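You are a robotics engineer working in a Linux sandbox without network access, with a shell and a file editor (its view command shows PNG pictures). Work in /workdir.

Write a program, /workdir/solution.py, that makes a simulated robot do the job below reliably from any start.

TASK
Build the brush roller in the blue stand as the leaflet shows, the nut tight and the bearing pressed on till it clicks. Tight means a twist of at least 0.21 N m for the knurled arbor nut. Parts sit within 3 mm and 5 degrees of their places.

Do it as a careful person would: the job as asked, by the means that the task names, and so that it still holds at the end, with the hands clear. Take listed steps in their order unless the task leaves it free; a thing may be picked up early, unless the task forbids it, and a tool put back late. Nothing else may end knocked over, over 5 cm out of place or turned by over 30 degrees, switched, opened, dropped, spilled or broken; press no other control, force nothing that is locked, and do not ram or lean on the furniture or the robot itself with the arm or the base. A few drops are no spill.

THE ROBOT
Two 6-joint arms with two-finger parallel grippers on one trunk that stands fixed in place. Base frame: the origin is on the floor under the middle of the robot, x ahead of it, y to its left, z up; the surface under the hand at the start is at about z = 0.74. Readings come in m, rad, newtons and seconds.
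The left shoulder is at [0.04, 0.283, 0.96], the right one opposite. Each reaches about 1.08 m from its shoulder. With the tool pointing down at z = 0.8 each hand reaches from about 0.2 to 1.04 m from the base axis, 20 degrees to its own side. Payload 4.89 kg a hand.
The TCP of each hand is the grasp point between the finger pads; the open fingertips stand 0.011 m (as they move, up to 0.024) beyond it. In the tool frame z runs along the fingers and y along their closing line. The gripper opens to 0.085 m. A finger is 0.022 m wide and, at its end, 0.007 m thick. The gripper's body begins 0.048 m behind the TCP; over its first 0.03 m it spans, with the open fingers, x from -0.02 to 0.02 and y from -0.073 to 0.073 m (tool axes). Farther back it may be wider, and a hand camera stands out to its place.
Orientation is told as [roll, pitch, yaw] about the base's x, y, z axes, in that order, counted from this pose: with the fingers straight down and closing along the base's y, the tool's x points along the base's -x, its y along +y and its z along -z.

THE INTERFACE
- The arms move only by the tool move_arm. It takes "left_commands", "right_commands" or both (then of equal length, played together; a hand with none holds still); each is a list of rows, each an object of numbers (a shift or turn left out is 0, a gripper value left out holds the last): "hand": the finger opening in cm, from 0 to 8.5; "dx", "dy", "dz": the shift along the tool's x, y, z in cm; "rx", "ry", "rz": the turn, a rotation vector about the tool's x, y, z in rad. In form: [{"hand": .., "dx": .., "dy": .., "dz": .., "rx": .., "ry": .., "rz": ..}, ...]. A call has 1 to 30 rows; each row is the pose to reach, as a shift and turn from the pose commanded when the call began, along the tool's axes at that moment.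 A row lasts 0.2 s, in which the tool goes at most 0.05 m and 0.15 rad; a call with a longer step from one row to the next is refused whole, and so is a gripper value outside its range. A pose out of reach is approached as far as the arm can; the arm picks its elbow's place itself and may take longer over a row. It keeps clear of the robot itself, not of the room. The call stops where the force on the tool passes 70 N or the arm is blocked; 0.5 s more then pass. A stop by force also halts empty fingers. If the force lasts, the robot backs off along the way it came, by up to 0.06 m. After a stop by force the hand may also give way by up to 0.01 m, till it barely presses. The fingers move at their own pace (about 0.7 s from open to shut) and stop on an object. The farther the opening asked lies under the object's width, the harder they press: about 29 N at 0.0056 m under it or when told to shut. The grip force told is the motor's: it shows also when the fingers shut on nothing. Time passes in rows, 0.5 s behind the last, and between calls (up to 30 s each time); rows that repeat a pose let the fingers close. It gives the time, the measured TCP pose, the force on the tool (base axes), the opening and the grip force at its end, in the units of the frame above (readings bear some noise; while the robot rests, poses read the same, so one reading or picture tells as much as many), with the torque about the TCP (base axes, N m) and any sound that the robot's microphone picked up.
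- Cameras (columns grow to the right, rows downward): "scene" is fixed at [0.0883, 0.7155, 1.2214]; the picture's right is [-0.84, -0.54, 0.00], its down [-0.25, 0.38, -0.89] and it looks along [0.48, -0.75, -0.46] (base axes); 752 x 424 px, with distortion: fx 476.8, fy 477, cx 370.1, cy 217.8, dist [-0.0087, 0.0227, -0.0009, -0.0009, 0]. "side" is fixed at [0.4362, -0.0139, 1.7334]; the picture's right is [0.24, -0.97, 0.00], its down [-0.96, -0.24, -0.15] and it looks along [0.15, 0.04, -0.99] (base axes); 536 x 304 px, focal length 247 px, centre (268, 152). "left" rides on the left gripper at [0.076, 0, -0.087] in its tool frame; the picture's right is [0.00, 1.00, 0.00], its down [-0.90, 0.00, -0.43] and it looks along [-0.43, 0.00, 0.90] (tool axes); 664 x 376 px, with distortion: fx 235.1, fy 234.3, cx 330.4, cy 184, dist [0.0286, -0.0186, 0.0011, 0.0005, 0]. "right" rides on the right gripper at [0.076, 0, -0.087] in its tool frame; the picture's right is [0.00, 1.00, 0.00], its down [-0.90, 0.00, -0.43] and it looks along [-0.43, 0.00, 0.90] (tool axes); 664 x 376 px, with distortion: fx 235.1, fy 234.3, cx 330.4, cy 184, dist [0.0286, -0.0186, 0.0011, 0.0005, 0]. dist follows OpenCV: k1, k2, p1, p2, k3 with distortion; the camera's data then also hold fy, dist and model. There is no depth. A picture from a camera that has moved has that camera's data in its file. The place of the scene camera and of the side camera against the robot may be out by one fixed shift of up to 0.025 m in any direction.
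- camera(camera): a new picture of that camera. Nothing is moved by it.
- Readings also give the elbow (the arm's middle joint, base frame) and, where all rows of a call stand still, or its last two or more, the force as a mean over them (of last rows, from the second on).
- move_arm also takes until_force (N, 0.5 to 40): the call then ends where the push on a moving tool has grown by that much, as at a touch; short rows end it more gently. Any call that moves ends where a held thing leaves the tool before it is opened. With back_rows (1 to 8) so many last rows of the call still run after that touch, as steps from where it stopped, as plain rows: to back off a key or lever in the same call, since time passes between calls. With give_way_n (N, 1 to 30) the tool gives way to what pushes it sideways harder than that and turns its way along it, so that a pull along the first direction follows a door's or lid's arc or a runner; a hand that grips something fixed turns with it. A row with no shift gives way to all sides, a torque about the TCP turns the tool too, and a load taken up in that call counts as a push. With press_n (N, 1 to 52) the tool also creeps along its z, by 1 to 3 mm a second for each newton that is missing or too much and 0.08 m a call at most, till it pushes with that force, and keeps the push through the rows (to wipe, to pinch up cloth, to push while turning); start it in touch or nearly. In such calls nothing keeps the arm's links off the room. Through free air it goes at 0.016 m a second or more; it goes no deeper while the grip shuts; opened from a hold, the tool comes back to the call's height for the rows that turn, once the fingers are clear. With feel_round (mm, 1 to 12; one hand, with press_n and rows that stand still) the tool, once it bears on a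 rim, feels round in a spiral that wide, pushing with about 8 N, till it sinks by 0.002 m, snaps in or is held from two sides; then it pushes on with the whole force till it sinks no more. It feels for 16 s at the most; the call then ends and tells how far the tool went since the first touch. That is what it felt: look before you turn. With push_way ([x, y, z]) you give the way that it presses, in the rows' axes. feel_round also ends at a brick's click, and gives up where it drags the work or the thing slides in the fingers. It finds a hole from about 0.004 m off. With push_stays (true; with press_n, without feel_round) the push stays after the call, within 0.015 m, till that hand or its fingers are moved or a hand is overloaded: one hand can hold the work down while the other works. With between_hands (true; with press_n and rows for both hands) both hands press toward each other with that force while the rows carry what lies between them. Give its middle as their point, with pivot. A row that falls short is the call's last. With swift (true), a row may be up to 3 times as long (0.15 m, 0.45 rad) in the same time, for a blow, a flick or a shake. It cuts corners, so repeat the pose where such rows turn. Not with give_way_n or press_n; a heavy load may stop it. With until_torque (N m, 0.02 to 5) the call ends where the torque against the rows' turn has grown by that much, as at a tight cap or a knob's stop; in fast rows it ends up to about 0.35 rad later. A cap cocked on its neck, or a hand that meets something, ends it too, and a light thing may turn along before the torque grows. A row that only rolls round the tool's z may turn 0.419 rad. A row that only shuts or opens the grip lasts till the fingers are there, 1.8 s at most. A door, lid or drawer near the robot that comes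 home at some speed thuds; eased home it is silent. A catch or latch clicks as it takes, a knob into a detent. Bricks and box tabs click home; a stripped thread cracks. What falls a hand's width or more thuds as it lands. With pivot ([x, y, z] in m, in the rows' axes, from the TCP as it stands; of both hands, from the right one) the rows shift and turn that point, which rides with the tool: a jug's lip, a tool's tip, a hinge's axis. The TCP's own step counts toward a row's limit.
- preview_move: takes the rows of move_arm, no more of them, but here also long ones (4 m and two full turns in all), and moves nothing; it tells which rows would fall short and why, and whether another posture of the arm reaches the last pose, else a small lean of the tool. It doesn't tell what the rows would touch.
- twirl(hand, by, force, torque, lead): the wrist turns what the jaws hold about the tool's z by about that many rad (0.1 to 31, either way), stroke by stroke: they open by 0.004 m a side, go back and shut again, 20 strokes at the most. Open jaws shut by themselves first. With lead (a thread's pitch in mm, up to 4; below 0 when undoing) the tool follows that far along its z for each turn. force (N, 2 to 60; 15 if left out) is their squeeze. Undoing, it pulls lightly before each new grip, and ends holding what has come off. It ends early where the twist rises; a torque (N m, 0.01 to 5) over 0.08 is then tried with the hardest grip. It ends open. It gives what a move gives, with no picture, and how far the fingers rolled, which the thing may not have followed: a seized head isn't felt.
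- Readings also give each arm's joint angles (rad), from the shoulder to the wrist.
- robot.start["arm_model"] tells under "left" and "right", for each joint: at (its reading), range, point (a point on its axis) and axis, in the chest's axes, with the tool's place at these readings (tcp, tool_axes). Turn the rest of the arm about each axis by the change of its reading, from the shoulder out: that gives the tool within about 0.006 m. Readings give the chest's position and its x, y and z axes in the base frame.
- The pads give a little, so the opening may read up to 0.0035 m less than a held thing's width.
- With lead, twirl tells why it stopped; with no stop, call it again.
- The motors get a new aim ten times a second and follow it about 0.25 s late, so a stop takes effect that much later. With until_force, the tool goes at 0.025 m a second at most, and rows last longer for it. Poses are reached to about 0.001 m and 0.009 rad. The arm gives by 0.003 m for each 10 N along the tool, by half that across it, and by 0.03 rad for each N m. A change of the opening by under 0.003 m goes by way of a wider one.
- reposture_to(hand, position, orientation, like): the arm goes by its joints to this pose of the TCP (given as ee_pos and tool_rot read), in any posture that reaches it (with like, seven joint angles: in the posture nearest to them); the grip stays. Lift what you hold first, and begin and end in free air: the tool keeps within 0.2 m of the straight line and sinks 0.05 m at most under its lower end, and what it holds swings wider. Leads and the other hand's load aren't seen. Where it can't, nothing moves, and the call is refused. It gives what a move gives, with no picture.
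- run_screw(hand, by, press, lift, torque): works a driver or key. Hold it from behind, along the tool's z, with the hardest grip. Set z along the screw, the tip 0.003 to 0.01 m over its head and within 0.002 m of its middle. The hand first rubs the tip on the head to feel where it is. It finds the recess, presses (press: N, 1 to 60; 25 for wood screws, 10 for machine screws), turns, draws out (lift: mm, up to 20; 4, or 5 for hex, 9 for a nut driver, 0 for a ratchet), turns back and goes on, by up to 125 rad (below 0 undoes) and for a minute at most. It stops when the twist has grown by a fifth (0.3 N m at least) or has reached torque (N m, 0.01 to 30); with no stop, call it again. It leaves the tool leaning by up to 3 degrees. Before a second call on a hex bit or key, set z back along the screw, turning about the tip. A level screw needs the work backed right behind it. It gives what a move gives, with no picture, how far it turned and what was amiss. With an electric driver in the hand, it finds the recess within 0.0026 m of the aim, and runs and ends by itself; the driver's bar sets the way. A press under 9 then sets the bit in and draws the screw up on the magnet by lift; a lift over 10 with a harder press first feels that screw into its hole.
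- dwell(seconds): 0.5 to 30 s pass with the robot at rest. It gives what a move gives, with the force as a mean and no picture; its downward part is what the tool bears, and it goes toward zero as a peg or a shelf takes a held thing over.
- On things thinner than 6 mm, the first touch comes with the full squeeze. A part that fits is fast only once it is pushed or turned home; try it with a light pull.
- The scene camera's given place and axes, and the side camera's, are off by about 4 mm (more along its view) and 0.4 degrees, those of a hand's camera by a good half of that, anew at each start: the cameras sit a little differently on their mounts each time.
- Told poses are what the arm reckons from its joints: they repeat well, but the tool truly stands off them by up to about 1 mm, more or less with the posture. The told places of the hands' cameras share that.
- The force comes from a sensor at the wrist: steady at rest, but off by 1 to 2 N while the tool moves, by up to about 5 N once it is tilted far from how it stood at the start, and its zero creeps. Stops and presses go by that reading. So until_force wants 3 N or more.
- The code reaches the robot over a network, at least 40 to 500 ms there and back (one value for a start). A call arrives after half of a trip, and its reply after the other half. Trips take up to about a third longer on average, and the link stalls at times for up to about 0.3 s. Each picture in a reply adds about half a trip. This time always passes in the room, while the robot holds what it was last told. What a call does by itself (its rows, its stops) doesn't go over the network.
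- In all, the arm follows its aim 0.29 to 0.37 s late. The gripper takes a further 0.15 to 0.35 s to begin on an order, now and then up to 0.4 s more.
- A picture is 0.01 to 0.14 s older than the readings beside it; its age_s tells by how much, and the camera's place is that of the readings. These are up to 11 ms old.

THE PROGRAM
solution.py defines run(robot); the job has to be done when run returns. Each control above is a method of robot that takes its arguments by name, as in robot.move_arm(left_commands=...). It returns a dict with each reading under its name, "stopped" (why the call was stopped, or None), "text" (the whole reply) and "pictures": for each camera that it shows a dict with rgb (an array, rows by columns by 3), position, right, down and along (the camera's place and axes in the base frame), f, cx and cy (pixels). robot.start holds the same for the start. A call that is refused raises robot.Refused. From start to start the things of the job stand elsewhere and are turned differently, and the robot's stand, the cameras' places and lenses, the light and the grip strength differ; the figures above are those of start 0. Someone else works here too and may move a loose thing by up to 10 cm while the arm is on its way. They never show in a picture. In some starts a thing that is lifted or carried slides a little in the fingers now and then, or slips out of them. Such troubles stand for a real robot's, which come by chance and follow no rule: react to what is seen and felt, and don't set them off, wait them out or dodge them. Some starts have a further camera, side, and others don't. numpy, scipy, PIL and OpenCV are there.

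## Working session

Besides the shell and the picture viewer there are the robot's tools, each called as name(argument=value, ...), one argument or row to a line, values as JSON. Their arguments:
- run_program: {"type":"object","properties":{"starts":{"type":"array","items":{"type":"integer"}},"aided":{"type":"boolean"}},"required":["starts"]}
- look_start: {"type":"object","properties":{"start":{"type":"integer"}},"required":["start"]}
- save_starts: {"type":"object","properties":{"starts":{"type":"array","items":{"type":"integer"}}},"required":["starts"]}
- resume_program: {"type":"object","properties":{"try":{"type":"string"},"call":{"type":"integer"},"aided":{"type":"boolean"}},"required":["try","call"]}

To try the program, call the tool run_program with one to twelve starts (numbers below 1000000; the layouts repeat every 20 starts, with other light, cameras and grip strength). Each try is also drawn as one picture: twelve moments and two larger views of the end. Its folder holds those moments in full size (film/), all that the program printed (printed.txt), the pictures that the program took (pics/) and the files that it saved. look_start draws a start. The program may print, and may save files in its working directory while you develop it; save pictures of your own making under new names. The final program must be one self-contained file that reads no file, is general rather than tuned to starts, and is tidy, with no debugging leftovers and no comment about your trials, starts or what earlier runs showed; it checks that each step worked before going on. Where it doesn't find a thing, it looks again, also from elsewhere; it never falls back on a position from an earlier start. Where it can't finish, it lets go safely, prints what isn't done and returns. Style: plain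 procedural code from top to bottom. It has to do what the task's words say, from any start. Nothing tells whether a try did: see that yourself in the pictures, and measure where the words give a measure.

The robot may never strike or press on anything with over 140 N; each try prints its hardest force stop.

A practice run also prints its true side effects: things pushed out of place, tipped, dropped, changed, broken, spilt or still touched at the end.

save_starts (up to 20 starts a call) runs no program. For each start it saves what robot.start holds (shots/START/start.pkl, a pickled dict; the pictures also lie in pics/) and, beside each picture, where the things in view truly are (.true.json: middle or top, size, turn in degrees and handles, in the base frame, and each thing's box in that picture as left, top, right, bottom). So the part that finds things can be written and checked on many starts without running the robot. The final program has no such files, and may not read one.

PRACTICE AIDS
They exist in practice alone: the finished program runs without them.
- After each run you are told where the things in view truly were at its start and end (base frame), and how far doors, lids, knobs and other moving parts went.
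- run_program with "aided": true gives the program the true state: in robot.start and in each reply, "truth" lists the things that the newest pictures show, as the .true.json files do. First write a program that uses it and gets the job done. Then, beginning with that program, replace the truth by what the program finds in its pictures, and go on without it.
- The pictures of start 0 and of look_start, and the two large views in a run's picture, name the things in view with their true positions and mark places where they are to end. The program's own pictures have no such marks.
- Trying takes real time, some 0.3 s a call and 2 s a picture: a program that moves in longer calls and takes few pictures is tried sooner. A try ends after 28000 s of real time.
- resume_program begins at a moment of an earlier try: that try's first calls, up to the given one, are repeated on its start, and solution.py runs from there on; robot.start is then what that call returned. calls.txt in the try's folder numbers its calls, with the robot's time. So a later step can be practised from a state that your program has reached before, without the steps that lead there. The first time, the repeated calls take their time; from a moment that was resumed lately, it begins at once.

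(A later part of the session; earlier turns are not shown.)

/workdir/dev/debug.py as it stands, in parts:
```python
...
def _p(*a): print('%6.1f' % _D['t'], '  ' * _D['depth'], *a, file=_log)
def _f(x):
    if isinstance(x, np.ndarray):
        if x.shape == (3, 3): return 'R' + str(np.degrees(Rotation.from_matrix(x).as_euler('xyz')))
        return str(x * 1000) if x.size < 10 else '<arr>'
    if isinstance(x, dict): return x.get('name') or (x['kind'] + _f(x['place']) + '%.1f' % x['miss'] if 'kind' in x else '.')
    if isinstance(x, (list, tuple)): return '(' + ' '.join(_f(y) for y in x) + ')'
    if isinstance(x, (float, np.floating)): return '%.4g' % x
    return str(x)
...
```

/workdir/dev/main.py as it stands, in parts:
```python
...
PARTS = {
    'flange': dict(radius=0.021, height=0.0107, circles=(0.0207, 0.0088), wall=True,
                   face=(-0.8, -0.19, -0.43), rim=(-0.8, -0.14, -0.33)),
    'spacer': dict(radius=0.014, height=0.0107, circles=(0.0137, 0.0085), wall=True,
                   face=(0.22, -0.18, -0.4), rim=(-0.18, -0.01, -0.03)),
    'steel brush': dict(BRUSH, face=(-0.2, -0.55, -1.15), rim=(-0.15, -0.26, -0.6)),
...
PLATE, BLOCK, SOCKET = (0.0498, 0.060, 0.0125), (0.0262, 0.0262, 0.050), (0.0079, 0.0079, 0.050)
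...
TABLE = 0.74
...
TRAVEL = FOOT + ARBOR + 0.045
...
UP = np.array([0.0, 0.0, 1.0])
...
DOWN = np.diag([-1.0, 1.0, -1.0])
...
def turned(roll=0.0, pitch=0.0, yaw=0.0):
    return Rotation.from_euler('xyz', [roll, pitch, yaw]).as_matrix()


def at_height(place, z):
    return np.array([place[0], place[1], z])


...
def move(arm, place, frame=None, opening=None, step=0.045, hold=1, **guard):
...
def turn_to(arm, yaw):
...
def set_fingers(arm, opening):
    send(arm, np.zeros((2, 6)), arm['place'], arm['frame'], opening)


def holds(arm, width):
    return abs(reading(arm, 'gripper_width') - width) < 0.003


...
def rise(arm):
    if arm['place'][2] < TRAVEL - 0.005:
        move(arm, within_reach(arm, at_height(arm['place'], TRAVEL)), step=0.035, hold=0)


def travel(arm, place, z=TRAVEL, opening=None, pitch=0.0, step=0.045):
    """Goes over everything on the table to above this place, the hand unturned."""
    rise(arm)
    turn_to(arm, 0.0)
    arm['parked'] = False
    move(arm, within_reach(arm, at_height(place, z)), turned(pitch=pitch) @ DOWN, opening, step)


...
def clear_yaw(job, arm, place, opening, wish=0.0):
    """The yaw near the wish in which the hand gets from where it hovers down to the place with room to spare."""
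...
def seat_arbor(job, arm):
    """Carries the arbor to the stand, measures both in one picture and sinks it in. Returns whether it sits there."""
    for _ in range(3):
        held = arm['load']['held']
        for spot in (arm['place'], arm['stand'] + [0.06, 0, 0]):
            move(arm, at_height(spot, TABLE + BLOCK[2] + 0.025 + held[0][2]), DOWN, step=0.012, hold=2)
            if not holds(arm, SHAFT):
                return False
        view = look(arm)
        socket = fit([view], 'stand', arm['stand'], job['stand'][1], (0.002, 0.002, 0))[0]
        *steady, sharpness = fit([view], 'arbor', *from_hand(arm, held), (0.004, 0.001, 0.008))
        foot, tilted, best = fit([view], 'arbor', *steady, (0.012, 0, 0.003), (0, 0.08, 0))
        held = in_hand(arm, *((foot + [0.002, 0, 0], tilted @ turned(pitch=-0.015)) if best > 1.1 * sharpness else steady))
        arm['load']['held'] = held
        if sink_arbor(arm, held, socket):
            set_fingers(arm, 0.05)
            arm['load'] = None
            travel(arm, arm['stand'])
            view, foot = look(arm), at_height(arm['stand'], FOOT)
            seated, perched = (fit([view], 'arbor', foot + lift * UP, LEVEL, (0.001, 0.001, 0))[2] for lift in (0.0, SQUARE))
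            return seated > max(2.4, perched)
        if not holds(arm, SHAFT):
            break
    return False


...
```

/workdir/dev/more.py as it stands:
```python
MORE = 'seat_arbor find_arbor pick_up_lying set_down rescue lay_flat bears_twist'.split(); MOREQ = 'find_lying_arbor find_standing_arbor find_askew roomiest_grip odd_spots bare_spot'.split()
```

```bash
cd /workdir && sed -i 's/tilted @ turned(pitch=-0.015)) if best > 1.1 \* sharpness/tilted @ turned(pitch=-0.015)) if best > 1.07 * sharpness/' dev/main.py && cat > dev/exp_drop3.py <<'EOF'


_thread = thread_on
_fetch = fetch
_X = dict(job=None, rng=None, done=set(), n=0)
def fetch(job, kind):
    _X['job'] = job
    return _fetch(job, kind)
def thread_on(arm, kind, seat):
    job = _X['job']
    if _X['rng'] is None:
        _X['rng'] = np.random.default_rng(int(arm['robot'].start['pictures']['left']['rgb'].astype(int).sum()))
    rng = _X['rng']; key = (kind, round(seat, 3))
    if key in _X['done'] or not holds(arm, arm['load']['width']): return _thread(arm, kind, seat)
    _X['done'].add(key)
    if rng.random() > 0.45: return _thread(arm, kind, seat)
    r = PARTS[kind]['radius']; a = rng.uniform(0, 2 * np.pi); d = np.array([np.cos(a), np.sin(a), 0])
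    if rng.random() < 0.45:
        aim = at_height(job['holder'] + d * rng.uniform(0.01, 0.035 + 0.5 * r), TABLE + 0.08); mode = 'holder'
    else:
        stand, frame = job['stand']
        local = d / np.max(np.abs(d[:2]) / PLATE[:2])
        aim = at_height(stand + frame @ (local + d * rng.uniform(-0.004, 0.8 * r)), TABLE + 0.09); mode = 'plate'
    travel(arm, aim)
    yaw, gap = clear_yaw(job, arm, aim, 2 * r + 0.01)
    while gap < 0.004 and aim[2] < TRAVEL - 0.03:
        aim = aim + 0.02 * UP; yaw, gap = clear_yaw(job, arm, aim, 2 * r + 0.01)
    turn_to(arm, yaw); move(arm, aim, turned(yaw=yaw) @ DOWN, step=0.02, until_force=6)
    _p('DROP', kind, mode, _f(aim), 'stand', _f(arm['stand']), _f(job['stand'][1]), 'holder', _f(job['holder']))
    set_fingers(arm, 2 * r + 0.01); rise(arm); set_fingers(arm, 0.0)
    return _thread(arm, kind, seat)
EOF
cat dev/main.py dev/exp_drop3.py dev/more.py dev/debug.py > solution.py && python3 -m py_compile solution.py && rm -rf __pycache__
```

```text
(no output)
```

run_program(
  starts=[60,61,62,63,64,65,66,67,68,69,70,71],
  aided=true,
)

```text
start 60: the program ran to its end; ended at 712 s after 379 calls; force stops 0; side effects: none; picture: runs/022_start60/film.png
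truly, at the start (base frame, m): arbor middle [0.67, 0.21, 0.839], turned -78.0 degrees; arbor flange middle [0.587, 0.321, 0.745], turned 175.0 degrees; steel wheel brush middle [0.459, -0.085, 0.75], turned -46.0 degrees; spacer ring middle [0.551, 0.213, 0.745], turned 32.0 degrees; brass wheel brush middle [0.736, 0.058, 0.75], turned 14.0 degrees; spacer ring middle [0.657, 0.39, 0.745], turned 173.0 degrees; nylon wheel brush middle [0.614, -0.145, 0.75], turned 33.0 degrees; arbor flange middle [0.488, 0.407, 0.745], turned -37.0 degrees; knurled arbor nut middle [0.566, -0.219, 0.747], turned -105.0 degrees; ball bearing middle [0.689, -0.024, 0.745], turned -164.0 degrees; leaflet middle [0.958, 0.1, 0.873], turned -86.0 degrees
truly, at the end (base frame, m): arbor middle [0.6, 0.05, 0.849], turned -89.0 degrees; arbor flange middle [0.6, 0.05, 0.803], turned -167.0 degrees; steel wheel brush middle [0.6, 0.05, 0.819], turned -149.0 degrees; spacer ring middle [0.6, 0.05, 0.835], turned 41.0 degrees; brass wheel brush middle [0.6, 0.05, 0.851], turned 58.0 degrees; spacer ring middle [0.6, 0.05, 0.867], turned 171.0 degrees; nylon wheel brush middle [0.6, 0.05, 0.883], turned 141.0 degrees; arbor flange middle [0.578, 0.119, 0.761], turned 178.0 degrees; knurled arbor nut middle [0.566, -0.219, 0.747], turned -105.0 degrees; ball bearing middle [0.689, -0.024, 0.745], turned -164.0 degrees
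Stopped: the flange could not be picked up. Not done: flange, nut, bearing.
sim time 711.9

start 61: the program ran to its end; ended at 678 s after 336 calls; force stops 0; side effects: none; picture: runs/022_start61/film.png
truly, at the start (base frame, m): arbor middle [0.72, 0.26, 0.839], turned -78.0 degrees; arbor flange middle [0.743, 0.405, 0.745], turned -168.0 degrees; steel wheel brush middle [0.799, 0.131, 0.75], turned -57.0 degrees; spacer ring middle [0.586, 0.242, 0.745], turned -49.0 degrees; brass wheel brush middle [0.537, -0.182, 0.75], turned 35.0 degrees; spacer ring middle [0.759, 0.207, 0.745], turned 90.0 degrees; nylon wheel brush middle [0.717, -0.243, 0.75], turned 152.0 degrees; arbor flange middle [0.491, 0.193, 0.745], turned -28.0 degrees; knurled arbor nut middle [0.688, -0.082, 0.747], turned 77.0 degrees; ball bearing middle [0.617, 0.011, 0.745], turned 93.0 degrees
truly, at the end (base frame, m): arbor middle [0.65, 0.1, 0.849], turned -90.0 degrees; arbor flange middle [0.743, 0.405, 0.745], turned -168.0 degrees; steel wheel brush middle [0.65, 0.1, 0.819], turned -67.0 degrees; spacer ring middle [0.65, 0.1, 0.835], turned -148.0 degrees; brass wheel brush middle [0.65, 0.1, 0.851], turned -179.0 degrees; spacer ring middle [0.665, 0.159, 0.757], turned 41.0 degrees; nylon wheel brush middle [0.717, -0.243, 0.75], turned 152.0 degrees; arbor flange middle [0.65, 0.1, 0.803], turned -24.0 degrees; knurled arbor nut middle [0.688, -0.082, 0.747], turned 77.0 degrees; ball bearing middle [0.617, 0.011, 0.745], turned 93.0 degrees
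Stopped: the spacer could not be picked up. Not done: spacer, nylon brush, flange, nut, bearing.
sim time 677.5

start 62: the program ran to its end; ended at 785 s after 381 calls; force stops 0; side effects: none; picture: runs/022_start62/film.png
truly, at the start (base frame, m): arbor middle [0.72, 0.26, 0.839], turned -78.0 degrees; arbor flange middle [0.751, 0.037, 0.745], turned -100.0 degrees; steel wheel brush middle [0.733, -0.201, 0.75], turned 20.0 degrees; spacer ring middle [0.82, 0.498, 0.745], turned -85.0 degrees; brass wheel brush middle [0.589, -0.031, 0.75], turned 21.0 degrees; spacer ring middle [0.811, 0.178, 0.745], turned -129.0 degrees; nylon wheel brush middle [0.625, -0.251, 0.75], turned 110.0 degrees; arbor flange middle [0.501, 0.018, 0.745], turned -65.0 degrees; knurled arbor nut middle [0.763, -0.107, 0.747], turned -54.0 degrees; ball bearing middle [0.52, -0.125, 0.745], turned -136.0 degrees
truly, at the end (base frame, m): arbor middle [0.65, 0.1, 0.849], turned -89.0 degrees; arbor flange middle [0.65, 0.1, 0.898], turned -126.0 degrees; steel wheel brush middle [0.65, 0.1, 0.819], turned 17.0 degrees; spacer ring middle [0.65, 0.1, 0.867], turned 12.0 degrees; brass wheel brush middle [0.65, 0.1, 0.851], turned 84.0 degrees; spacer ring middle [0.65, 0.1, 0.835], turned -132.0 degrees; nylon wheel brush middle [0.65, 0.1, 0.882], turned 128.0 degrees; arbor flange middle [0.65, 0.1, 0.803], turned -66.0 degrees; knurled arbor nut middle [0.65, 0.1, 0.911], turned -76.0 degrees; ball bearing middle [0.65, 0.1, 0.927], turned -136.0 degrees
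The brush roller is built.
sim time 784.5

start 63: the program ran to its end; ended at 751 s after 398 calls; force stops 0; side effects: none; picture: runs/022_start63/film.png
truly, at the start (base frame, m): arbor middle [0.67, 0.21, 0.839], turned -78.0 degrees; arbor flange middle [0.451, 0.173, 0.745], turned 88.0 degrees; steel wheel brush middle [0.646, -0.219, 0.75], turned 69.0 degrees; spacer ring middle [0.559, 0.253, 0.745], turned 158.0 degrees; brass wheel brush middle [0.57, -0.116, 0.75], turned 49.0 degrees; spacer ring middle [0.847, 0.23, 0.745], turned -86.0 degrees; nylon wheel brush middle [0.531, 0.14, 0.75], turned -103.0 degrees; arbor flange middle [0.576, 0.484, 0.745], turned 55.0 degrees; knurled arbor nut middle [0.777, -0.086, 0.747], turned -66.0 degrees; ball bearing middle [0.679, -0.087, 0.745], turned 21.0 degrees; leaflet middle [0.936, -0.034, 0.873], turned -84.0 degrees
truly, at the end (base frame, m): arbor middle [0.6, 0.05, 0.849], turned -92.0 degrees; arbor flange middle [0.6, 0.05, 0.803], turned 79.0 degrees; steel wheel brush middle [0.6, 0.05, 0.819], turned 64.0 degrees; spacer ring middle [0.6, 0.05, 0.835], turned 158.0 degrees; brass wheel brush middle [0.6, 0.05, 0.851], turned 42.0 degrees; spacer ring middle [0.6, 0.05, 0.867], turned -59.0 degrees; nylon wheel brush middle [0.6, 0.05, 0.882], turned -85.0 degrees; arbor flange middle [0.6, 0.05, 0.898], turned -151.0 degrees; knurled arbor nut middle [0.6, 0.05, 0.911], turned -91.0 degrees; ball bearing middle [0.6, 0.05, 0.927], turned 22.0 degrees
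The brush roller is built.
sim time 751.0

start 64: the program ran to its end; ended at 634 s after 323 calls; force stops 0; side effects: none; picture: runs/022_start64/film.png
truly, at the start (base frame, m): arbor middle [0.72, 0.16, 0.839], turned -78.0 degrees; arbor flange middle [0.78, -0.051, 0.745], turned 32.0 degrees; steel wheel brush middle [0.658, -0.093, 0.75], turned -68.0 degrees; spacer ring middle [0.698, 0.316, 0.745], turned 164.0 degrees; brass wheel brush middle [0.528, -0.037, 0.75], turned -59.0 degrees; spacer ring middle [0.655, 0.391, 0.745], turned -105.0 degrees; nylon wheel brush middle [0.725, -0.35, 0.75], turned 140.0 degrees; arbor flange middle [0.82, 0.109, 0.745], turned -73.0 degrees; knurled arbor nut middle [0.729, -0.202, 0.747], turned -171.0 degrees; ball bearing middle [0.489, -0.239, 0.745], turned -101.0 degrees
truly, at the end (base frame, m): arbor middle [0.65, 0.0, 0.849], turned -89.0 degrees; arbor flange middle [0.559, 0.017, 0.745], turned 20.0 degrees; steel wheel brush middle [0.65, 0.001, 0.819], turned -162.0 degrees; spacer ring middle [0.475, 0.449, 0.745], turned -76.0 degrees; brass wheel brush middle [0.65, 0.001, 0.851], turned -91.0 degrees; spacer ring middle [0.65, 0.001, 0.835], turned -102.0 degrees; nylon wheel brush middle [0.725, -0.35, 0.75], turned 140.0 degrees; arbor flange middle [0.65, 0.0, 0.803], turned -81.0 degrees; knurled arbor nut middle [0.729, -0.202, 0.747], turned -171.0 degrees; ball bearing middle [0.489, -0.239, 0.745], turned -101.0 degrees
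Stopped: the spacer could not be picked up. Not done: spacer, nylon brush, flange, nut, bearing.
sim time 633.8

start 65: the program ran to its end; ended at 755 s after 431 calls; force stops 0; side effects: none; picture: runs/022_start65/film.png
truly, at the start (base frame, m): arbor middle [0.77, 0.21, 0.839], turned -78.0 degrees; arbor flange middle [0.838, 0.035, 0.745], turned 74.0 degrees; steel wheel brush middle [0.871, -0.06, 0.75], turned 133.0 degrees; spacer ring middle [0.86, 0.12, 0.745], turned -121.0 degrees; brass wheel brush middle [0.797, -0.329, 0.75], turned -32.0 degrees; spacer ring middle [0.547, 0.107, 0.745], turned -53.0 degrees; nylon wheel brush middle [0.625, -0.155, 0.75], turned -54.0 degrees; arbor flange middle [0.786, 0.328, 0.745], turned -48.0 degrees; knurled arbor nut middle [0.695, -0.077, 0.747], turned -118.0 degrees; ball bearing middle [0.787, -0.188, 0.745], turned -55.0 degrees
truly, at the end (base frame, m): arbor middle [0.7, 0.05, 0.849], turned -91.0 degrees; arbor flange middle [0.7, 0.05, 0.803], turned 74.0 degrees; steel wheel brush middle [0.7, 0.05, 0.819], turned 173.0 degrees; spacer ring middle [0.7, 0.05, 0.835], turned 150.0 degrees; brass wheel brush middle [0.7, 0.05, 0.851], turned 96.0 degrees; spacer ring middle [0.7, 0.05, 0.867], turned -64.0 degrees; nylon wheel brush middle [0.7, 0.05, 0.882], turned -78.0 degrees; arbor flange middle [0.7, 0.05, 0.898], turned 94.0 degrees; knurled arbor nut middle [0.7, 0.05, 0.911], turned -161.0 degrees; ball bearing middle [0.7, 0.05, 0.927], turned -56.0 degrees
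The brush roller is built.
sim time 755.1

start 66: the program ran to its end; ended at 677 s after 399 calls; force stops 0; side effects: none; picture: runs/022_start66/film.png
truly, at the start (base frame, m): arbor middle [0.67, 0.26, 0.839], turned -78.0 degrees; arbor flange middle [0.503, -0.024, 0.745], turned -121.0 degrees; steel wheel brush middle [0.442, -0.322, 0.75], turned 100.0 degrees; spacer ring middle [0.696, 0.178, 0.745], turned -85.0 degrees; brass wheel brush middle [0.754, 0.095, 0.75], turned 126.0 degrees; spacer ring middle [0.744, 0.301, 0.745], turned 82.0 degrees; nylon wheel brush middle [0.509, -0.148, 0.75], turned -148.0 degrees; arbor flange middle [0.568, 0.398, 0.745], turned 88.0 degrees; knurled arbor nut middle [0.81, -0.315, 0.747], turned -94.0 degrees; ball bearing middle [0.691, -0.093, 0.745], turned 50.0 degrees; leaflet middle [0.931, 0.079, 0.873], turned -89.0 degrees
truly, at the end (base frame, m): arbor middle [0.6, 0.1, 0.849], turned -88.0 degrees; arbor flange middle [0.6, 0.1, 0.803], turned -126.0 degrees; steel wheel brush middle [0.6, 0.1, 0.819], turned -175.0 degrees; spacer ring middle [0.6, 0.1, 0.835], turned 2.0 degrees; brass wheel brush middle [0.6, 0.1, 0.851], turned 111.0 degrees; spacer ring middle [0.6, 0.1, 0.867], turned 63.0 degrees; nylon wheel brush middle [0.6, 0.1, 0.882], turned -162.0 degrees; arbor flange middle [0.6, 0.1, 0.898], turned 69.0 degrees; knurled arbor nut middle [0.6, 0.1, 0.911], turned -127.0 degrees; ball bearing middle [0.6, 0.1, 0.927], turned 51.0 degrees
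The brush roller is built.
sim time 676.8

start 67: the program ran to its end; ended at 663 s after 365 calls; force stops 0; side effects: none; picture: runs/022_start67/film.png
truly, at the start (base frame, m): arbor middle [0.72, 0.26, 0.839], turned -78.0 degrees; arbor flange middle [0.61, 0.384, 0.745], turned 100.0 degrees; steel wheel brush middle [0.728, 0.092, 0.75], turned 52.0 degrees; spacer ring middle [0.73, 0.434, 0.745], turned -63.0 degrees; brass wheel brush middle [0.822, 0.005, 0.75], turned 18.0 degrees; spacer ring middle [0.823, 0.292, 0.745], turned 35.0 degrees; nylon wheel brush middle [0.592, -0.069, 0.75], turned -70.0 degrees; arbor flange middle [0.826, 0.206, 0.745], turned 119.0 degrees; knurled arbor nut middle [0.69, -0.143, 0.747], turned 53.0 degrees; ball bearing middle [0.663, -0.285, 0.745], turned 27.0 degrees
truly, at the end (base frame, m): arbor middle [0.65, 0.1, 0.849], turned -89.0 degrees; arbor flange middle [0.65, 0.1, 0.898], turned 99.0 degrees; steel wheel brush middle [0.65, 0.1, 0.819], turned -121.0 degrees; spacer ring middle [0.65, 0.1, 0.867], turned -68.0 degrees; brass wheel brush middle [0.65, 0.1, 0.851], turned 18.0 degrees; spacer ring middle [0.65, 0.1, 0.835], turned 118.0 degrees; nylon wheel brush middle [0.65, 0.1, 0.882], turned 59.0 degrees; arbor flange middle [0.65, 0.1, 0.803], turned 120.0 degrees; knurled arbor nut middle [0.65, 0.1, 0.911], turned 32.0 degrees; ball bearing middle [0.65, 0.1, 0.927], turned 26.0 degrees
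The brush roller is built.
sim time 662.9

start 68: the program ran to its end; ended at 686 s after 368 calls; force stops 0; side effects: none; picture: runs/022_start68/film.png
truly, at the start (base frame, m): arbor middle [0.67, 0.21, 0.839], turned -78.0 degrees; arbor flange middle [0.728, -0.026, 0.745], turned -40.0 degrees; steel wheel brush middle [0.477, -0.034, 0.75], turned 136.0 degrees; spacer ring middle [0.645, 0.421, 0.745], turned 30.0 degrees; brass wheel brush middle [0.642, -0.182, 0.75], turned -22.0 degrees; spacer ring middle [0.806, 0.061, 0.745], turned 55.0 degrees; nylon wheel brush middle [0.397, -0.177, 0.75], turned -94.0 degrees; arbor flange middle [0.519, 0.258, 0.745], turned 51.0 degrees; knurled arbor nut middle [0.727, -0.194, 0.747], turned -63.0 degrees; ball bearing middle [0.621, -0.088, 0.745], turned -69.0 degrees; leaflet middle [0.976, 0.084, 0.873], turned -97.0 degrees; supply carton middle [1.025, -0.46, 0.79], turned -94.0 degrees
truly, at the end (base frame, m): arbor middle [0.6, 0.05, 0.849], turned -92.0 degrees; arbor flange middle [0.6, 0.051, 0.803], turned -46.0 degrees; steel wheel brush middle [0.6, 0.05, 0.819], turned 131.0 degrees; spacer ring middle [0.6, 0.05, 0.867], turned 83.0 degrees; brass wheel brush middle [0.6, 0.05, 0.851], turned 4.0 degrees; spacer ring middle [0.6, 0.05, 0.835], turned 43.0 degrees; nylon wheel brush middle [0.6, 0.05, 0.882], turned -103.0 degrees; arbor flange middle [0.6, 0.05, 0.898], turned 39.0 degrees; knurled arbor nut middle [0.6, 0.05, 0.911], turned 36.0 degrees; ball bearing middle [0.6, 0.05, 0.927], turned -71.0 degrees
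The brush roller is built.
sim time 686.4

start 69: the program ran to its end; ended at 637 s after 334 calls; force stops 0; side effects: roller arbor is still touched; picture: runs/022_start69/film.png
truly, at the start (base frame, m): arbor middle [0.72, 0.21, 0.839], turned -78.0 degrees; arbor flange middle [0.627, 0.292, 0.745], turned 161.0 degrees; steel wheel brush middle [0.54, -0.266, 0.75], turned 65.0 degrees; spacer ring middle [0.818, 0.056, 0.745], turned -158.0 degrees; brass wheel brush middle [0.498, 0.09, 0.75], turned 120.0 degrees; spacer ring middle [0.584, 0.226, 0.745], turned 75.0 degrees; nylon wheel brush middle [0.793, -0.113, 0.75], turned -86.0 degrees; arbor flange middle [0.866, 0.338, 0.745], turned 128.0 degrees; knurled arbor nut middle [0.647, -0.178, 0.747], turned 124.0 degrees; ball bearing middle [0.726, -0.034, 0.745], turned -156.0 degrees
truly, at the end (base frame, m): arbor middle [0.449, 0.449, 0.965], turned 154.0 degrees; arbor flange middle [0.449, 0.449, 0.92], turned -2.0 degrees; steel wheel brush middle [0.449, 0.449, 0.936], turned -63.0 degrees; spacer ring middle [0.449, 0.449, 0.951], turned 72.0 degrees; brass wheel brush middle [0.449, 0.449, 0.967], turned -76.0 degrees; spacer ring middle [0.449, 0.449, 0.983], turned 14.0 degrees; nylon wheel brush middle [0.449, 0.449, 0.999], turned 169.0 degrees; arbor flange middle [0.45, 0.449, 1.015], turned -72.0 degrees; knurled arbor nut middle [0.45, 0.449, 1.027], turned -104.0 degrees; ball bearing middle [0.726, -0.034, 0.745], turned -156.0 degrees
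Stopped: the nut is not where it should be on the arbor. Not done: nut, bearing.
sim time 636.4

start 70: the program ran to its end; ended at 869 s after 443 calls; force stops 0; side effects: none; picture: runs/022_start70/film.png
truly, at the start (base frame, m): arbor middle [0.72, 0.11, 0.839], turned -78.0 degrees; arbor flange middle [0.536, 0.104, 0.745], turned 42.0 degrees; steel wheel brush middle [0.783, -0.197, 0.75], turned -136.0 degrees; spacer ring middle [0.75, 0.258, 0.745], turned 159.0 degrees; brass wheel brush middle [0.612, -0.184, 0.75], turned 96.0 degrees; spacer ring middle [0.522, 0.01, 0.745], turned 135.0 degrees; nylon wheel brush middle [0.565, -0.278, 0.75], turned -6.0 degrees; arbor flange middle [0.762, -0.027, 0.745], turned -159.0 degrees; knurled arbor nut middle [0.649, -0.262, 0.747], turned -92.0 degrees; ball bearing middle [0.703, -0.37, 0.745], turned 19.0 degrees
truly, at the end (base frame, m): arbor middle [0.65, -0.05, 0.849], turned -90.0 degrees; arbor flange middle [0.65, -0.05, 0.803], turned 45.0 degrees; steel wheel brush middle [0.65, -0.05, 0.819], turned -123.0 degrees; spacer ring middle [0.65, -0.05, 0.835], turned 177.0 degrees; brass wheel brush middle [0.65, -0.05, 0.851], turned 71.0 degrees; spacer ring middle [0.561, -0.092, 0.754], turned -90.0 degrees; nylon wheel brush middle [0.565, -0.278, 0.75], turned -6.0 degrees; arbor flange middle [0.762, -0.027, 0.745], turned -159.0 degrees; knurled arbor nut middle [0.649, -0.262, 0.747], turned -92.0 degrees; ball bearing middle [0.703, -0.37, 0.745], turned 19.0 degrees
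Stopped: the spacer could not be picked up. Not done: spacer, nylon brush, flange, nut, bearing.
sim time 869.1

start 71: the program ran to its end; ended at 859 s after 472 calls; force stops 0; side effects: none; picture: runs/022_start71/film.png
truly, at the start (base frame, m): arbor middle [0.67, 0.16, 0.839], turned -78.0 degrees; arbor flange middle [0.704, -0.033, 0.745], turned -84.0 degrees; steel wheel brush middle [0.41, -0.038, 0.75], turned 46.0 degrees; spacer ring middle [0.556, 0.124, 0.745], turned 99.0 degrees; brass wheel brush middle [0.507, -0.039, 0.75], turned 117.0 degrees; spacer ring middle [0.481, 0.129, 0.745], turned -107.0 degrees; nylon wheel brush middle [0.558, -0.362, 0.75], turned 109.0 degrees; arbor flange middle [0.714, 0.062, 0.745], turned 58.0 degrees; knurled arbor nut middle [0.653, -0.177, 0.747], turned -53.0 degrees; ball bearing middle [0.505, -0.239, 0.745], turned 123.0 degrees; leaflet middle [0.894, 0.013, 0.873], turned -87.0 degrees
truly, at the end (base frame, m): arbor middle [0.6, 0.0, 0.849], turned -88.0 degrees; arbor flange middle [0.6, 0.0, 0.803], turned -106.0 degrees; steel wheel brush middle [0.6, 0.0, 0.819], turned 44.0 degrees; spacer ring middle [0.6, 0.0, 0.867], turned 68.0 degrees; brass wheel brush middle [0.6, 0.0, 0.851], turned 111.0 degrees; spacer ring middle [0.6, 0.0, 0.835], turned -110.0 degrees; nylon wheel brush middle [0.6, 0.0, 0.882], turned -83.0 degrees; arbor flange middle [0.6, 0.0, 0.898], turned 58.0 degrees; knurled arbor nut middle [0.6, 0.0, 0.911], turned -76.0 degrees; ball bearing middle [0.6, 0.0, 0.927], turned 122.0 degrees
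The brush roller is built.
sim time 858.9
```

```bash
cd /workdir && grep -n "put_on_nut" runs/022_start69/log.txt; tail -n 75 runs/022_start69/log.txt | cut -c1-330
```

```text
628: 547.4  put_on_nut ()
 575.5        #299 move_ r [597.2  19.3 849.5] [ 0.1  0.2 28.2] F [ 0.2  0.8 -0.3] Tz 0.02 w 32.8 42.2 {'until_force': 6} 
 575.5        DROP nut plate [596.6  19.4 850. ] stand [648.7  49.7 740. ] R[ 0.   0.  -0.1] holder [718.8 210.9 748. ]
 577.1        #300 move_ r [597.1  19.3 849.6] [ 0.1  0.2 28.2] F [0.4 0.4 0.4] Tz 0.01 w 42.8 0.2  
 578.8        #301 move_ r [596.3  18.9 985. ] [ 0.1  0.1 28.2] F [ 0.1  0.5 -0.1] Tz -0.01 w 42.8 0.0  
 580.6        #302 move_ r [596.3  19.1 984.8] [ 0.1  0.2 28.2] F [0.  0.3 0.2] Tz -0.03 w 0.0 33.4  
 580.6        line_up (right nut)
 580.6        set_down (right)
 582.6          #303 move_ r [596.3  19.1 984.8] [ 0.1  0.2 28.2] F [-0.1  0.2  0.2] Tz -0.01 w 47.2 0.1  
 584.5          #304 move_ r [596.3  19.1 984.8] [ 0.1  0.2 28.2] F [-0.1  0.3 -0.2] Tz -0.02 w 85.3 0.0  
 584.5      thread_on -> False
 584.5      #305 PIC right
 584.5           TRUTH knurled arbor nut [0.563, 0.02, 0.747] yaw 18.0 tilt 180 [0.74, 0.754]
 584.5      take_in () -> (bearing[725.3 -34.3 750. ]0.2 nut[560.3  19.  754. ]2.8)
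 584.5      shows_on_arbor (right nut 0.916)
 587.1        #306 move_ r [596.3  19.1 984.7] [ 0.   0.2 -0.1] F [ 0.1  0.8 -0.2] Tz -0.02 w 85.3 0.0  
 588.3        #307 move_ r [618.5  50.4 985.5] [-0.1 -0.5  0. ] F [-0.3  0.   0.4] Tz 0.03 w 85.3 0.1  
 588.3        #308 PIC right
 588.3        fit ((.) tip) -> ([649.2  49.9 758. ] R[0. 0. 0.] 4.315)
 588.3        fit ((.) nut) -> ([648.7  49.7 927.4] R[0. 0. 0.] 2.794)
 588.3        fit ((.) nut) -> ([648.7  49.7 942.3] R[0. 0. 0.] 1.985)
 588.3      shows_on_arbor -> False
 588.3      fetch (nut)
 592.2        #309 move_ r [ 449.8 -449.4 1060.1] [ 0.  -0.3  0. ] F [-0.1  0.6 -0.2] Tz 0.0 w 85.3 0.1  
 595.6        #310 move_ l [575.5  18.4 984.6] [0.  0.1 0. ] F [-0.7  1.2  0.9] Tz 0.02 w 84.8 0.0  
 595.6        #311 PIC left
 595.6        take_in () -> (nut[562.7  21.7 754. ]1.9)
 597.9        #312 move_ l [563.2  21.9 984.4] [0. 0. 0.] F [ 0.3  0.3 -0.1] Tz 0.01 w 84.8 0.0  
 597.9        grip_part (left nut[562.7  21.7 754. ]1.9)
 597.9          clear_yaw ([562.7  21.7 765.5] 0.047) -> (0.041 0.02169)
 600.0          #313 move_ l [562.6  21.6 810.8] [0.2 0.  2.1] F [0.2 0.4 0.2] Tz 0.03 w 46.7 0.0  
 600.0          #314 PIC left
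 600.0          fit ((.) nut) -> ([562.3  20.8 754. ] R[0. 0. 0.] 3.987)
 600.0          unlikeness (nut [562.3  20.8 754. ]) -> 1.218
 603.4          #315 move_ l [562.9  21.4 765.4] [0.2 0.  2.1] F [0.4 0.  0.4] Tz 0.03 w 46.7 0.0 {'until_force': 7} 
 603.4          #316 PIC left
 603.4          fit ((.) nut) -> ([562.6  20.7 754. ] R[0. 0. 0.] 3.789)
 603.4          unlikeness (nut [562.6  20.7 754. ]) -> 3.443
 605.6          #317 move_ l [562.9  21.3 765.7] [0.2 0.  2.3] F [0.  0.1 0.7] Tz 0.02 w 32.0 42.0  
 607.9          #318 move_ l [562.3  21.3 985.1] [0.1 0.  2.3] F [ 0.2 -0.9 -0.9] Tz 0.01 w 32.0 41.5  
 607.9        grip_part -> True
 607.9      fetch -> left
 607.9      thread_on (left nut 0.916)
 607.9        line_up (left nut)
 609.7          #319 move_ l [695.3  51.7 990.2] [-0.4  0.   0. ] F [ 0.  -0.7 -1.3] Tz 0.02 w 32.0 42.2  
 609.7          #320 PIC left
 609.7               TRUTH knurled arbor nut [0.695, 0.051, 0.972] yaw 15.0 tilt 179 [0.964, 0.979]
 609.7          fit ((.) tip) -> ([650.7  50.7 758. ] R[0. 0. 0.] 4.245)
 609.7          fit ((.) nut) -> ([695.4  51.8 978.5] R[-0.4  0.   0. ] 4.025)
 609.7          fit ((.) nut) -> ([696.5  51.8 976.9] R[-0.4 -2.7  0. ] 4.137)
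 612.1          #321 move_ l [650.3  50.7 971.1] [0.  0.1 0. ] F [ 0.1 -0.1 -0.6] Tz -0.01 w 32.0 42.2  
 612.1        line_up -> [650.7  50.7 940. ]
 612.1        lower_onto (left nut [650.7  50.7 940. ] 0.916)
 616.3          #322 move_ l [650.9  50.1 940.2] [0.  0.1 0. ] F [-0.1 -0.6 -0.1] Tz 0.02 w 32.0 41.8 {'until_force': 4} 
 616.3        lower_onto -> True
 618.0        #323 move_ l [651.   50.1 940.3] [0.  0.1 0. ] F [-0.3 -0.1  0.8] Tz 0.02 w 45.2 0.1  
 618.0      thread_on -> True
 618.0      shows_on_arbor (left nut 0.916)
 619.2        #324 move_ l [650.9  50.5 985.2] [0.  0.1 0. ] F [ 0.2  0.1 -0.3] Tz 0.0 w 45.2 0.1  
 621.0        #325 move_ l [620.8  50.6 984.6] [0.  0.1 0. ] F [ 0.   0.4 -0.4] Tz 0.0 w 85.3 0.0  
 621.0        #326 PIC left
 621.0             TRUTH knurled arbor nut [0.65, 0.051, 0.911] yaw 13.0 tilt 180 [0.904, 0.918]
 621.0        fit ((.) tip) -> ([650.7  50.8 758. ] R[0. 0. 0.] 4.365)
 621.0        fit ((.) nut) -> ([650.8  50.7 927.7] R[0. 0. 0.] 2.555)
 621.0        fit ((.) nut) -> ([650.8  50.7 942.4] R[0. 0. 0.] 1.974)
 621.0      shows_on_arbor -> True
 621.0    put_on -> left
 621.0    screw_nut (left 0.9038)
 623.3      #327 move_ l [650.2  51.3 985.5] [ 0.  -0.3  0. ] F [ 0.5 -0.2 -0.1] Tz 0.02 w 45.2 0.1  
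 624.6      #328 move_ l [650.2  51.3 985.5] [ 0.  -0.3  0. ] F [ 0.2 -0.4  0.1] Tz 0.01 w 45.2 0.1  
 626.6      #329 move_ l [650.5  51.2 985.4] [ -0.1   0.  116.9] F [0.5 0.5 0.1] Tz 0.01 w 45.2 0.0  
 628.1      #330 move_ l [650.5  51.  942. ] [ -0.1   0.  116.6] F [0.  0.2 0.9] Tz 0.02 w 45.2 0.1  
 629.9      #331 move_ l [650.5  51.1 943.3] [ -0.2   0.1 116.6] F [-0.4 -0.2  2.9] Tz 0.02 w 14.4 42.4  
 631.1  #332 move_ l [650.7  50.7 984.5] [  0.    0.  116.6] F [ 0.8  0.4 -8.4] Tz -0.01 w 14.4 41.8  
 633.2  #333 move_ l [651.5  50.7 983.9] [0.2 0.  0.3] F [ 0.3  0.2 -7.7] Tz 0.01 w 14.4 42.3  
 636.4  #334 move_ l [ 449.6  450.2 1059.3] [-0.2 -0.1 -0.2] F [ 0.6 -0.2 -8.3] Tz 0.02 w 14.4 42.0  
```

```bash
cd /workdir && for s in 60 61 62 63 64 65 66 67 68 69 70 71; do echo "=== $s"; grep -E "DROP|rescue|lay_flat|find_askew|roomiest|odd_spots|grip_part -> False|bears_twist ->|screw_nut ->" runs/022_start$s/log.txt | cut -c1-200; done
```

```text
=== 60
 126.7      DROP flange holder [698.4 182.1 820. ] stand [600.8  50.7 740. ] R[ 0.   0.  -0.1] holder [669.  210.8 748. ]
 197.8      DROP steel brush holder [665.3 188.8 820. ] stand [600.2  50.1 740. ] R[ 0.   0.  -0.1] holder [669.  210.8 748. ]
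 374.8      DROP nylon brush holder [707.9 234.9 820. ] stand [600.2  50.1 740. ] R[ 0.   0.  -0.1] holder [669.  210.8 748. ]
 459.0      DROP flange plate [577.5 111.6 850. ] stand [600.8  50.7 740. ] R[ 0.   0.  -0.1] holder [669.  210.8 748. ]
 537.2      odd_spots (flange (. . . . . . . . . . . . . . . .)) -> ([892. -98. 752.] [864. 288. 752.] [ 986. -384.  752.] [1048. -386.  752.] [ 976. -532.  752.])
 537.2      rescue (flange ([892. -98. 752.] [864. 288. 752.] [ 986. -384.  752.] [1048. -386.  752.] [ 976. -532.  752.]))
 556.4        find_askew ((. . . .) flange) -> ([880.2 -89.8 747.7] [968.2  79.1 237.4])
 556.4        lay_flat (flange [880.2 -89.8 747.7] [968.2  79.1 237.4])
 566.0          roomiest_grip (flange [880.2 -89.8 747.7]) -> ([870.9 -90.9 761.3] R[-180.    34.4 -172.9] 0.0492)
 652.2      odd_spots (flange (. . . . . . . . . . . . . . . .)) -> ([1054. -386.  752.] [898. -96. 752.] [866. 288. 752.] [ 986. -384.  752.] [ 976. -534.  752.])
 652.2      rescue (flange ([1054. -386.  752.] [898. -96. 752.] [866. 288. 752.] [ 986. -384.  752.] [ 976. -534.  752.]))
 675.4        find_askew ((. . . .) flange) -> ([884.9 -81.1 753.5] [957.9  78.9 276.1])
 675.4        lay_flat (flange [884.9 -81.1 753.5] [957.9  78.9 276.1])
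 685.2          roomiest_grip (flange [884.9 -81.1 753.5]) -> ([875.6 -81.4 767.1] R[-180.    34.4 -178.1] 0.04801)
=== 61
 174.3      DROP steel brush plate [587.7 145.1 830. ] stand [649.5 100.7 740. ] R[0.  0.  0.4] holder [717.3 260.8 748. ]
 246.2      DROP spacer plate [599.4 148.1 830. ] stand [649.5 100.7 740. ] R[0.  0.  0.4] holder [717.3 260.8 748. ]
 324.3      DROP brass brush plate [693.  165.6 830. ] stand [649.8  99.2 740. ] R[0.  0.  0.4] holder [717.3 260.8 748. ]
 410.4      DROP spacer plate [664.2 160.8 830. ] stand [649.5 100.7 740. ] R[0.  0.  0.4] holder [717.3 260.8 748. ]
 496.8      odd_spots (spacer (. . . . . . . . . . . . . . . .)) -> ([334. 748. 752.] [402. 748. 752.] [824. 748. 752.] [1066. -322.  752.] [494. 748. 752.])
 496.8      rescue (spacer ([334. 748. 752.] [402. 748. 752.] [824. 748. 752.] [1066. -322.  752.] [494. 748. 752.]))
 513.5        find_askew ((. . . .) spacer) -> ([350.  750.1 758.6] [  0.  980.1 198.7])
 513.5        lay_flat (spacer [350.  750.1 758.6] [  0.  980.1 198.7])
 523.4          roomiest_grip (spacer [350.  750.1 758.6]) -> ([349.1 760.2 773.4] R[-180.   -34.4  -85. ] 0.04969)
 621.3      odd_spots (spacer (. . . . . . . . . . . . . . . .)) -> ([334. 748. 752.] [402. 748. 752.] [824. 748. 752.] [934. 748. 752.] [492. 748. 752.])
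 621.3      rescue (spacer ([334. 748. 752.] [402. 748. 752.] [824. 748. 752.] [934. 748. 752.] [492. 748. 752.]))
 638.4        find_askew ((. . . .) spacer) -> ([350.  750.1 757.9] [  0.  980.1 198.7])
 638.4        lay_flat (spacer [350.  750.1 757.9] [  0.  980.1 198.7])
 648.1          roomiest_grip (spacer [350.  750.1 757.9]) -> ([349.1 760.2 772.8] R[180.  -34.4 -84.7] 0.0497)
=== 62
 268.9      DROP brass brush plate [652.1 167.8 830. ] stand [649.6  99.4 740. ] R[0.  0.  0.2] holder [718.2 260.3 748. ]
 375.9      DROP spacer plate [646.3  32.3 830. ] stand [650.2 100.5 740. ] R[0.  0.  0.2] holder [718.2 260.3 748. ]
 438.4      grip_part -> False
 471.7      DROP nylon brush plate [701.8  86.4 830. ] stand [649.6  99.4 740. ] R[0.  0.  0.2] holder [718.2 260.3 748. ]
 734.4      bears_twist -> True
 734.4    screw_nut -> True
=== 63
 297.7      DROP spacer plate [555.  112.4 830. ] stand [599.8  50.2 740. ] R[ 0.   0.  -0.3] holder [667.8 210.2 748. ]
 333.9      grip_part -> False
 337.3      grip_part -> False
 340.8      grip_part -> False
 340.8      rescue (spacer ([556.  113.  750.7]))
 348.1        find_askew ((. . . .) spacer) -> ([552.4 114.8 762.1] [ 210.6 -284.8  935.2])
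 348.1        lay_flat (spacer [552.4 114.8 762.1] [ 210.6 -284.8  935.2])
 358.3          roomiest_grip (spacer [552.4 114.8 762.1]) -> ([555.8 111.2 780. ] R[180.    0.  133.2] 0.0006361)
 504.3      DROP flange plate [652.4 104.  830. ] stand [599.8  50.2 740. ] R[ 0.   0.  -0.3] holder [667.8 210.2 748. ]
 707.3      bears_twist -> True
 707.3    screw_nut -> True
=== 64
 135.5      DROP flange plate [587.7  16.9 830. ] stand [650.4  -0.2 740. ] R[ 0.   0.  -0.1] holder [718.9 160.4 748. ]
 252.8      DROP spacer holder [714.1 180.  820. ] stand [650.5   0.1 740. ] R[ 0.   0.  -0.1] holder [718.9 160.4 748. ]
 400.2      odd_spots (spacer (. . . . . . . . . . . . . . . .)) -> ([796. 240. 752.] [1064. -432.  752.] [1026. -442.  752.] [ 882. -204.  752.] [1018. -570.  752.])
 400.2      rescue (spacer ([796. 240. 752.] [1064. -432.  752.] [1026. -442.  752.] [ 882. -204.  752.] [1018. -570.  752.]))
 416.1        find_askew ((. . . .) spacer) -> None
 442.6        find_askew ((. . . .) spacer) -> None
 456.7        find_askew ((. . . .) spacer) -> ([ 878.8 -198.9  746.2] [ 967.4 -197.8  158.3])
 456.7        lay_flat (spacer [ 878.8 -198.9  746.2] [ 967.4 -197.8  158.3])
 466.9          roomiest_grip (spacer [ 878.8 -198.9  746.2]) -> ([ 872.9 -197.8  763.8] R[180.   34.4 168.8] 0.005662)
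 553.5      odd_spots (spacer (. . . . . . . . . . . . . . . .)) -> ([796. 240. 752.] [1062. -430.  752.] [1028. -428.  752.] [1018. -584.  752.] [ 888. -206.  752.])
 553.5      rescue (spacer ([796. 240. 752.] [1062. -430.  752.] [1028. -428.  752.] [1018. -584.  752.] [ 888. -206.  752.]))
 569.5        find_askew ((. . . .) spacer) -> ([795.4 239.9 758.6] [-410.7  908.4   78.2])
 569.5        lay_flat (spacer [795.4 239.9 758.6] [-410.7  908.4   78.2])
 579.6          roomiest_grip (spacer [795.4 239.9 758.6]) -> ([790.4 248.7 773.4] R[-180.    34.4  119. ] 0.06336)
=== 65
 162.5      DROP steel brush plate [674.4 130.3 830. ] stand [700.9  49.6 740. ] R[ 0.   0.  -0.1] holder [768.7 210.8 748. ]
 235.4      DROP spacer plate [751.9 107.8 830. ] stand [700.5  50.9 740. ] R[ 0.   0.  -0.1] holder [768.7 210.8 748. ]
 310.4      DROP brass brush plate [650.8 115.5 830. ] stand [700.9  49.6 740. ] R[ 0.   0.  -0.1] holder [768.7 210.8 748. ]
 450.2      DROP flange holder [764.4 187.  820. ] stand [700.5  50.9 740. ] R[ 0.   0.  -0.1] holder [768.7 210.8 748. ]
 713.7      bears_twist -> True
 713.7    screw_nut -> True
=== 66
 161.5      DROP steel brush plate [661.3 157.2 830. ] stand [600.8  99.6 740. ] R[0.  0.  0.3] holder [669.  260.7 748. ]
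 234.7      DROP spacer holder [689.7 252.8 820. ] stand [600.9 100.2 740. ] R[0.  0.  0.3] holder [669.  260.7 748. ]
 251.0      grip_part -> False
 634.6      bears_twist -> True
 634.6    screw_nut -> True
=== 67
 252.7      DROP spacer holder [708.7 300.6 820. ] stand [649.9  99.4 740. ] R[ 0.   0.  -0.1] holder [717.4 259.7 748. ]
 385.4      DROP nylon brush holder [713.6 270.6 820. ] stand [649.9  99.9 740. ] R[ 0.   0.  -0.1] holder [717.4 259.7 748. ]
 618.4      bears_twist -> True
 618.4    screw_nut -> True
=== 68
 240.3      DROP brass brush plate [649.3  35.5 890. ] stand [599.9  50.4 740. ] R[0.  0.  0.1] holder [668.7 210.7 748. ]
 326.6      DROP spacer holder [638.1 237.4 820. ] stand [600.9  50.4 740. ] R[0.  0.  0.1] holder [668.7 210.7 748. ]
 466.1        DROP nut plate [651.6  55.4 890. ] stand [599.9  50.4 740. ] R[0.  0.  0.1] holder [668.7 210.7 748. ]
 639.3      bears_twist -> True
 639.3    screw_nut -> True
=== 69
 136.7      DROP flange holder [729.3 248.5 820. ] stand [650.8  50.7 740. ] R[ 0.   0.  -0.1] holder [718.8 210.9 748. ]
 285.0      DROP brass brush holder [713.9 184.1 820. ] stand [650.8  50.7 740. ] R[ 0.   0.  -0.1] holder [718.8 210.9 748. ]
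 355.6      DROP spacer holder [698.4 218.6 820. ] stand [650.8  50.7 740. ] R[ 0.   0.  -0.1] holder [718.8 210.9 748. ]
 429.7      DROP nylon brush plate [602.2  11.2 830. ] stand [648.7  49.7 740. ] R[ 0.   0.  -0.1] holder [718.8 210.9 748. ]
 505.9      DROP flange holder [738.6 210.4 820. ] stand [650.8  50.7 740. ] R[ 0.   0.  -0.1] holder [718.8 210.9 748. ]
 575.5        DROP nut plate [596.6  19.4 850. ] stand [648.7  49.7 740. ] R[ 0.   0.  -0.1] holder [718.8 210.9 748. ]
=== 70
 112.6      grip_part -> False
 207.8      DROP spacer holder [737.4  81.9 820. ] stand [650.5 -51.  740. ] R[0.  0.  0.1] holder [718.  110.3 748. ]
 284.0      DROP brass brush plate [ 616.6 -110.3  830. ] stand [650.5 -51.  740. ] R[0.  0.  0.1] holder [718.  110.3 748. ]
 307.6      grip_part -> False
 410.6      odd_spots (spacer (. . . . . . . . . . . . . . . .)) -> ([740.  78. 752.] [1018. -626.  752.] [1028. -480.  752.] [1020. -594.  752.] [874. 104. 752.])
 410.6      rescue (spacer ([740.  78. 752.] [1018. -626.  752.] [1028. -480.  752.] [1020. -594.  752.] [874. 104. 752.]))
 426.7        find_askew ((. . . .) spacer) -> ([737.4  82.9 751.7] [119.7 -39.9 992. ])
 426.7        lay_flat (spacer [737.4  82.9 751.7] [119.7 -39.9 992. ])
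 436.1          roomiest_grip (spacer [737.4  82.9 751.7]) -> ([737.4  82.9 769.7] R[180.    0.  118.1] 0.005337)
 512.2      DROP spacer plate [594.8 -92.2 830. ] stand [650.2 -49.9 740. ] R[0.  0.  0.1] holder [718.  110.3 748. ]
 593.4      odd_spots (spacer (. . . . . . . . . . . . . . . .)) -> ([1018. -624.  752.] [1030. -480.  752.] [1024. -566.  752.] [874. 104. 752.] [562. -92. 752.])
 593.4      rescue (spacer ([1018. -624.  752.] [1030. -480.  752.] [1024. -566.  752.] [874. 104. 752.] [562. -92. 752.]))
 610.4        find_askew ((. . .) spacer) -> None
 622.3        find_askew ((. . . .) spacer) -> None
 637.1        find_askew ((. . . .) spacer) -> None
 656.4        find_askew ((. . . .) spacer) -> ([870.9  97.4 747.5] [958.7 236.7 157.8])
 656.4        lay_flat (spacer [870.9  97.4 747.5] [958.7 236.7 157.8])
 666.6          roomiest_grip (spacer [870.9  97.4 747.5]) -> ([861.2  94.2 762.3] R[180.  -34.4  18.2] 0.0431)
 762.7      odd_spots (spacer (. . . . . . . . . . . . . . . .)) -> ([1020. -622.  752.] [1030. -478.  752.] [1020. -596.  752.] [888. 108. 752.] [1024. -548.  752.])
 762.7      rescue (spacer ([1020. -622.  752.] [1030. -478.  752.] [1020. -596.  752.] [888. 108. 752.] [1024. -548.  752.]))
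 780.6        find_askew ((. . .) spacer) -> None
 793.2        find_askew ((. . . .) spacer) -> None
 808.2        find_askew ((. . . .) spacer) -> None
 827.9        find_askew ((. . . .) spacer) -> ([886.6  91.  747.3] [954.3 224.  197.8])
 827.9        lay_flat (spacer [886.6  91.  747.3] [954.3 224.  197.8])
 837.5          roomiest_grip (spacer [886.6  91.  747.3]) -> ([876.9  87.8 762.1] R[180.  -34.4  18.3] 0.05646)
=== 71
 198.1      DROP spacer plate [548.   28.4 830. ] stand [599.4   0.9 740. ] R[0.  0.  0.1] holder [667.2 160.8 748. ]
 339.8      odd_spots (spacer (. . . . . . . . . . . . . . . .)) -> ([544.  28. 752.] [1004. -624.  752.] [ 818. -190.  752.] [ 968. -588.  752.] [794. 206. 752.])
 339.8      rescue (spacer ([544.  28. 752.] [1004. -624.  752.] [ 818. -190.  752.] [ 968. -588.  752.] [794. 206. 752.]))
 361.6        find_askew ((. . . .) spacer) -> ([544.3  27.3 755.4] [-770.7    0.   637.2])
 361.6        lay_flat (spacer [544.3  27.3 755.4] [-770.7    0.   637.2])
 370.7          roomiest_grip (spacer [544.3  27.3 755.4]) -> ([530.   26.9 767.4] R[-180.    34.4 -178.1] -0.003714)
 483.3      DROP nylon brush holder [666.1 175.2 820. ] stand [599.1   0.3 740. ] R[0.  0.  0.1] holder [667.2 160.8 748. ]
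 586.1        DROP nut plate [543.9   3.7 850. ] stand [599.1   0.3 740. ] R[0.  0.  0.1] holder [667.2 160.8 748. ]
 815.0      bears_twist -> True
 815.0    screw_nut -> True
```

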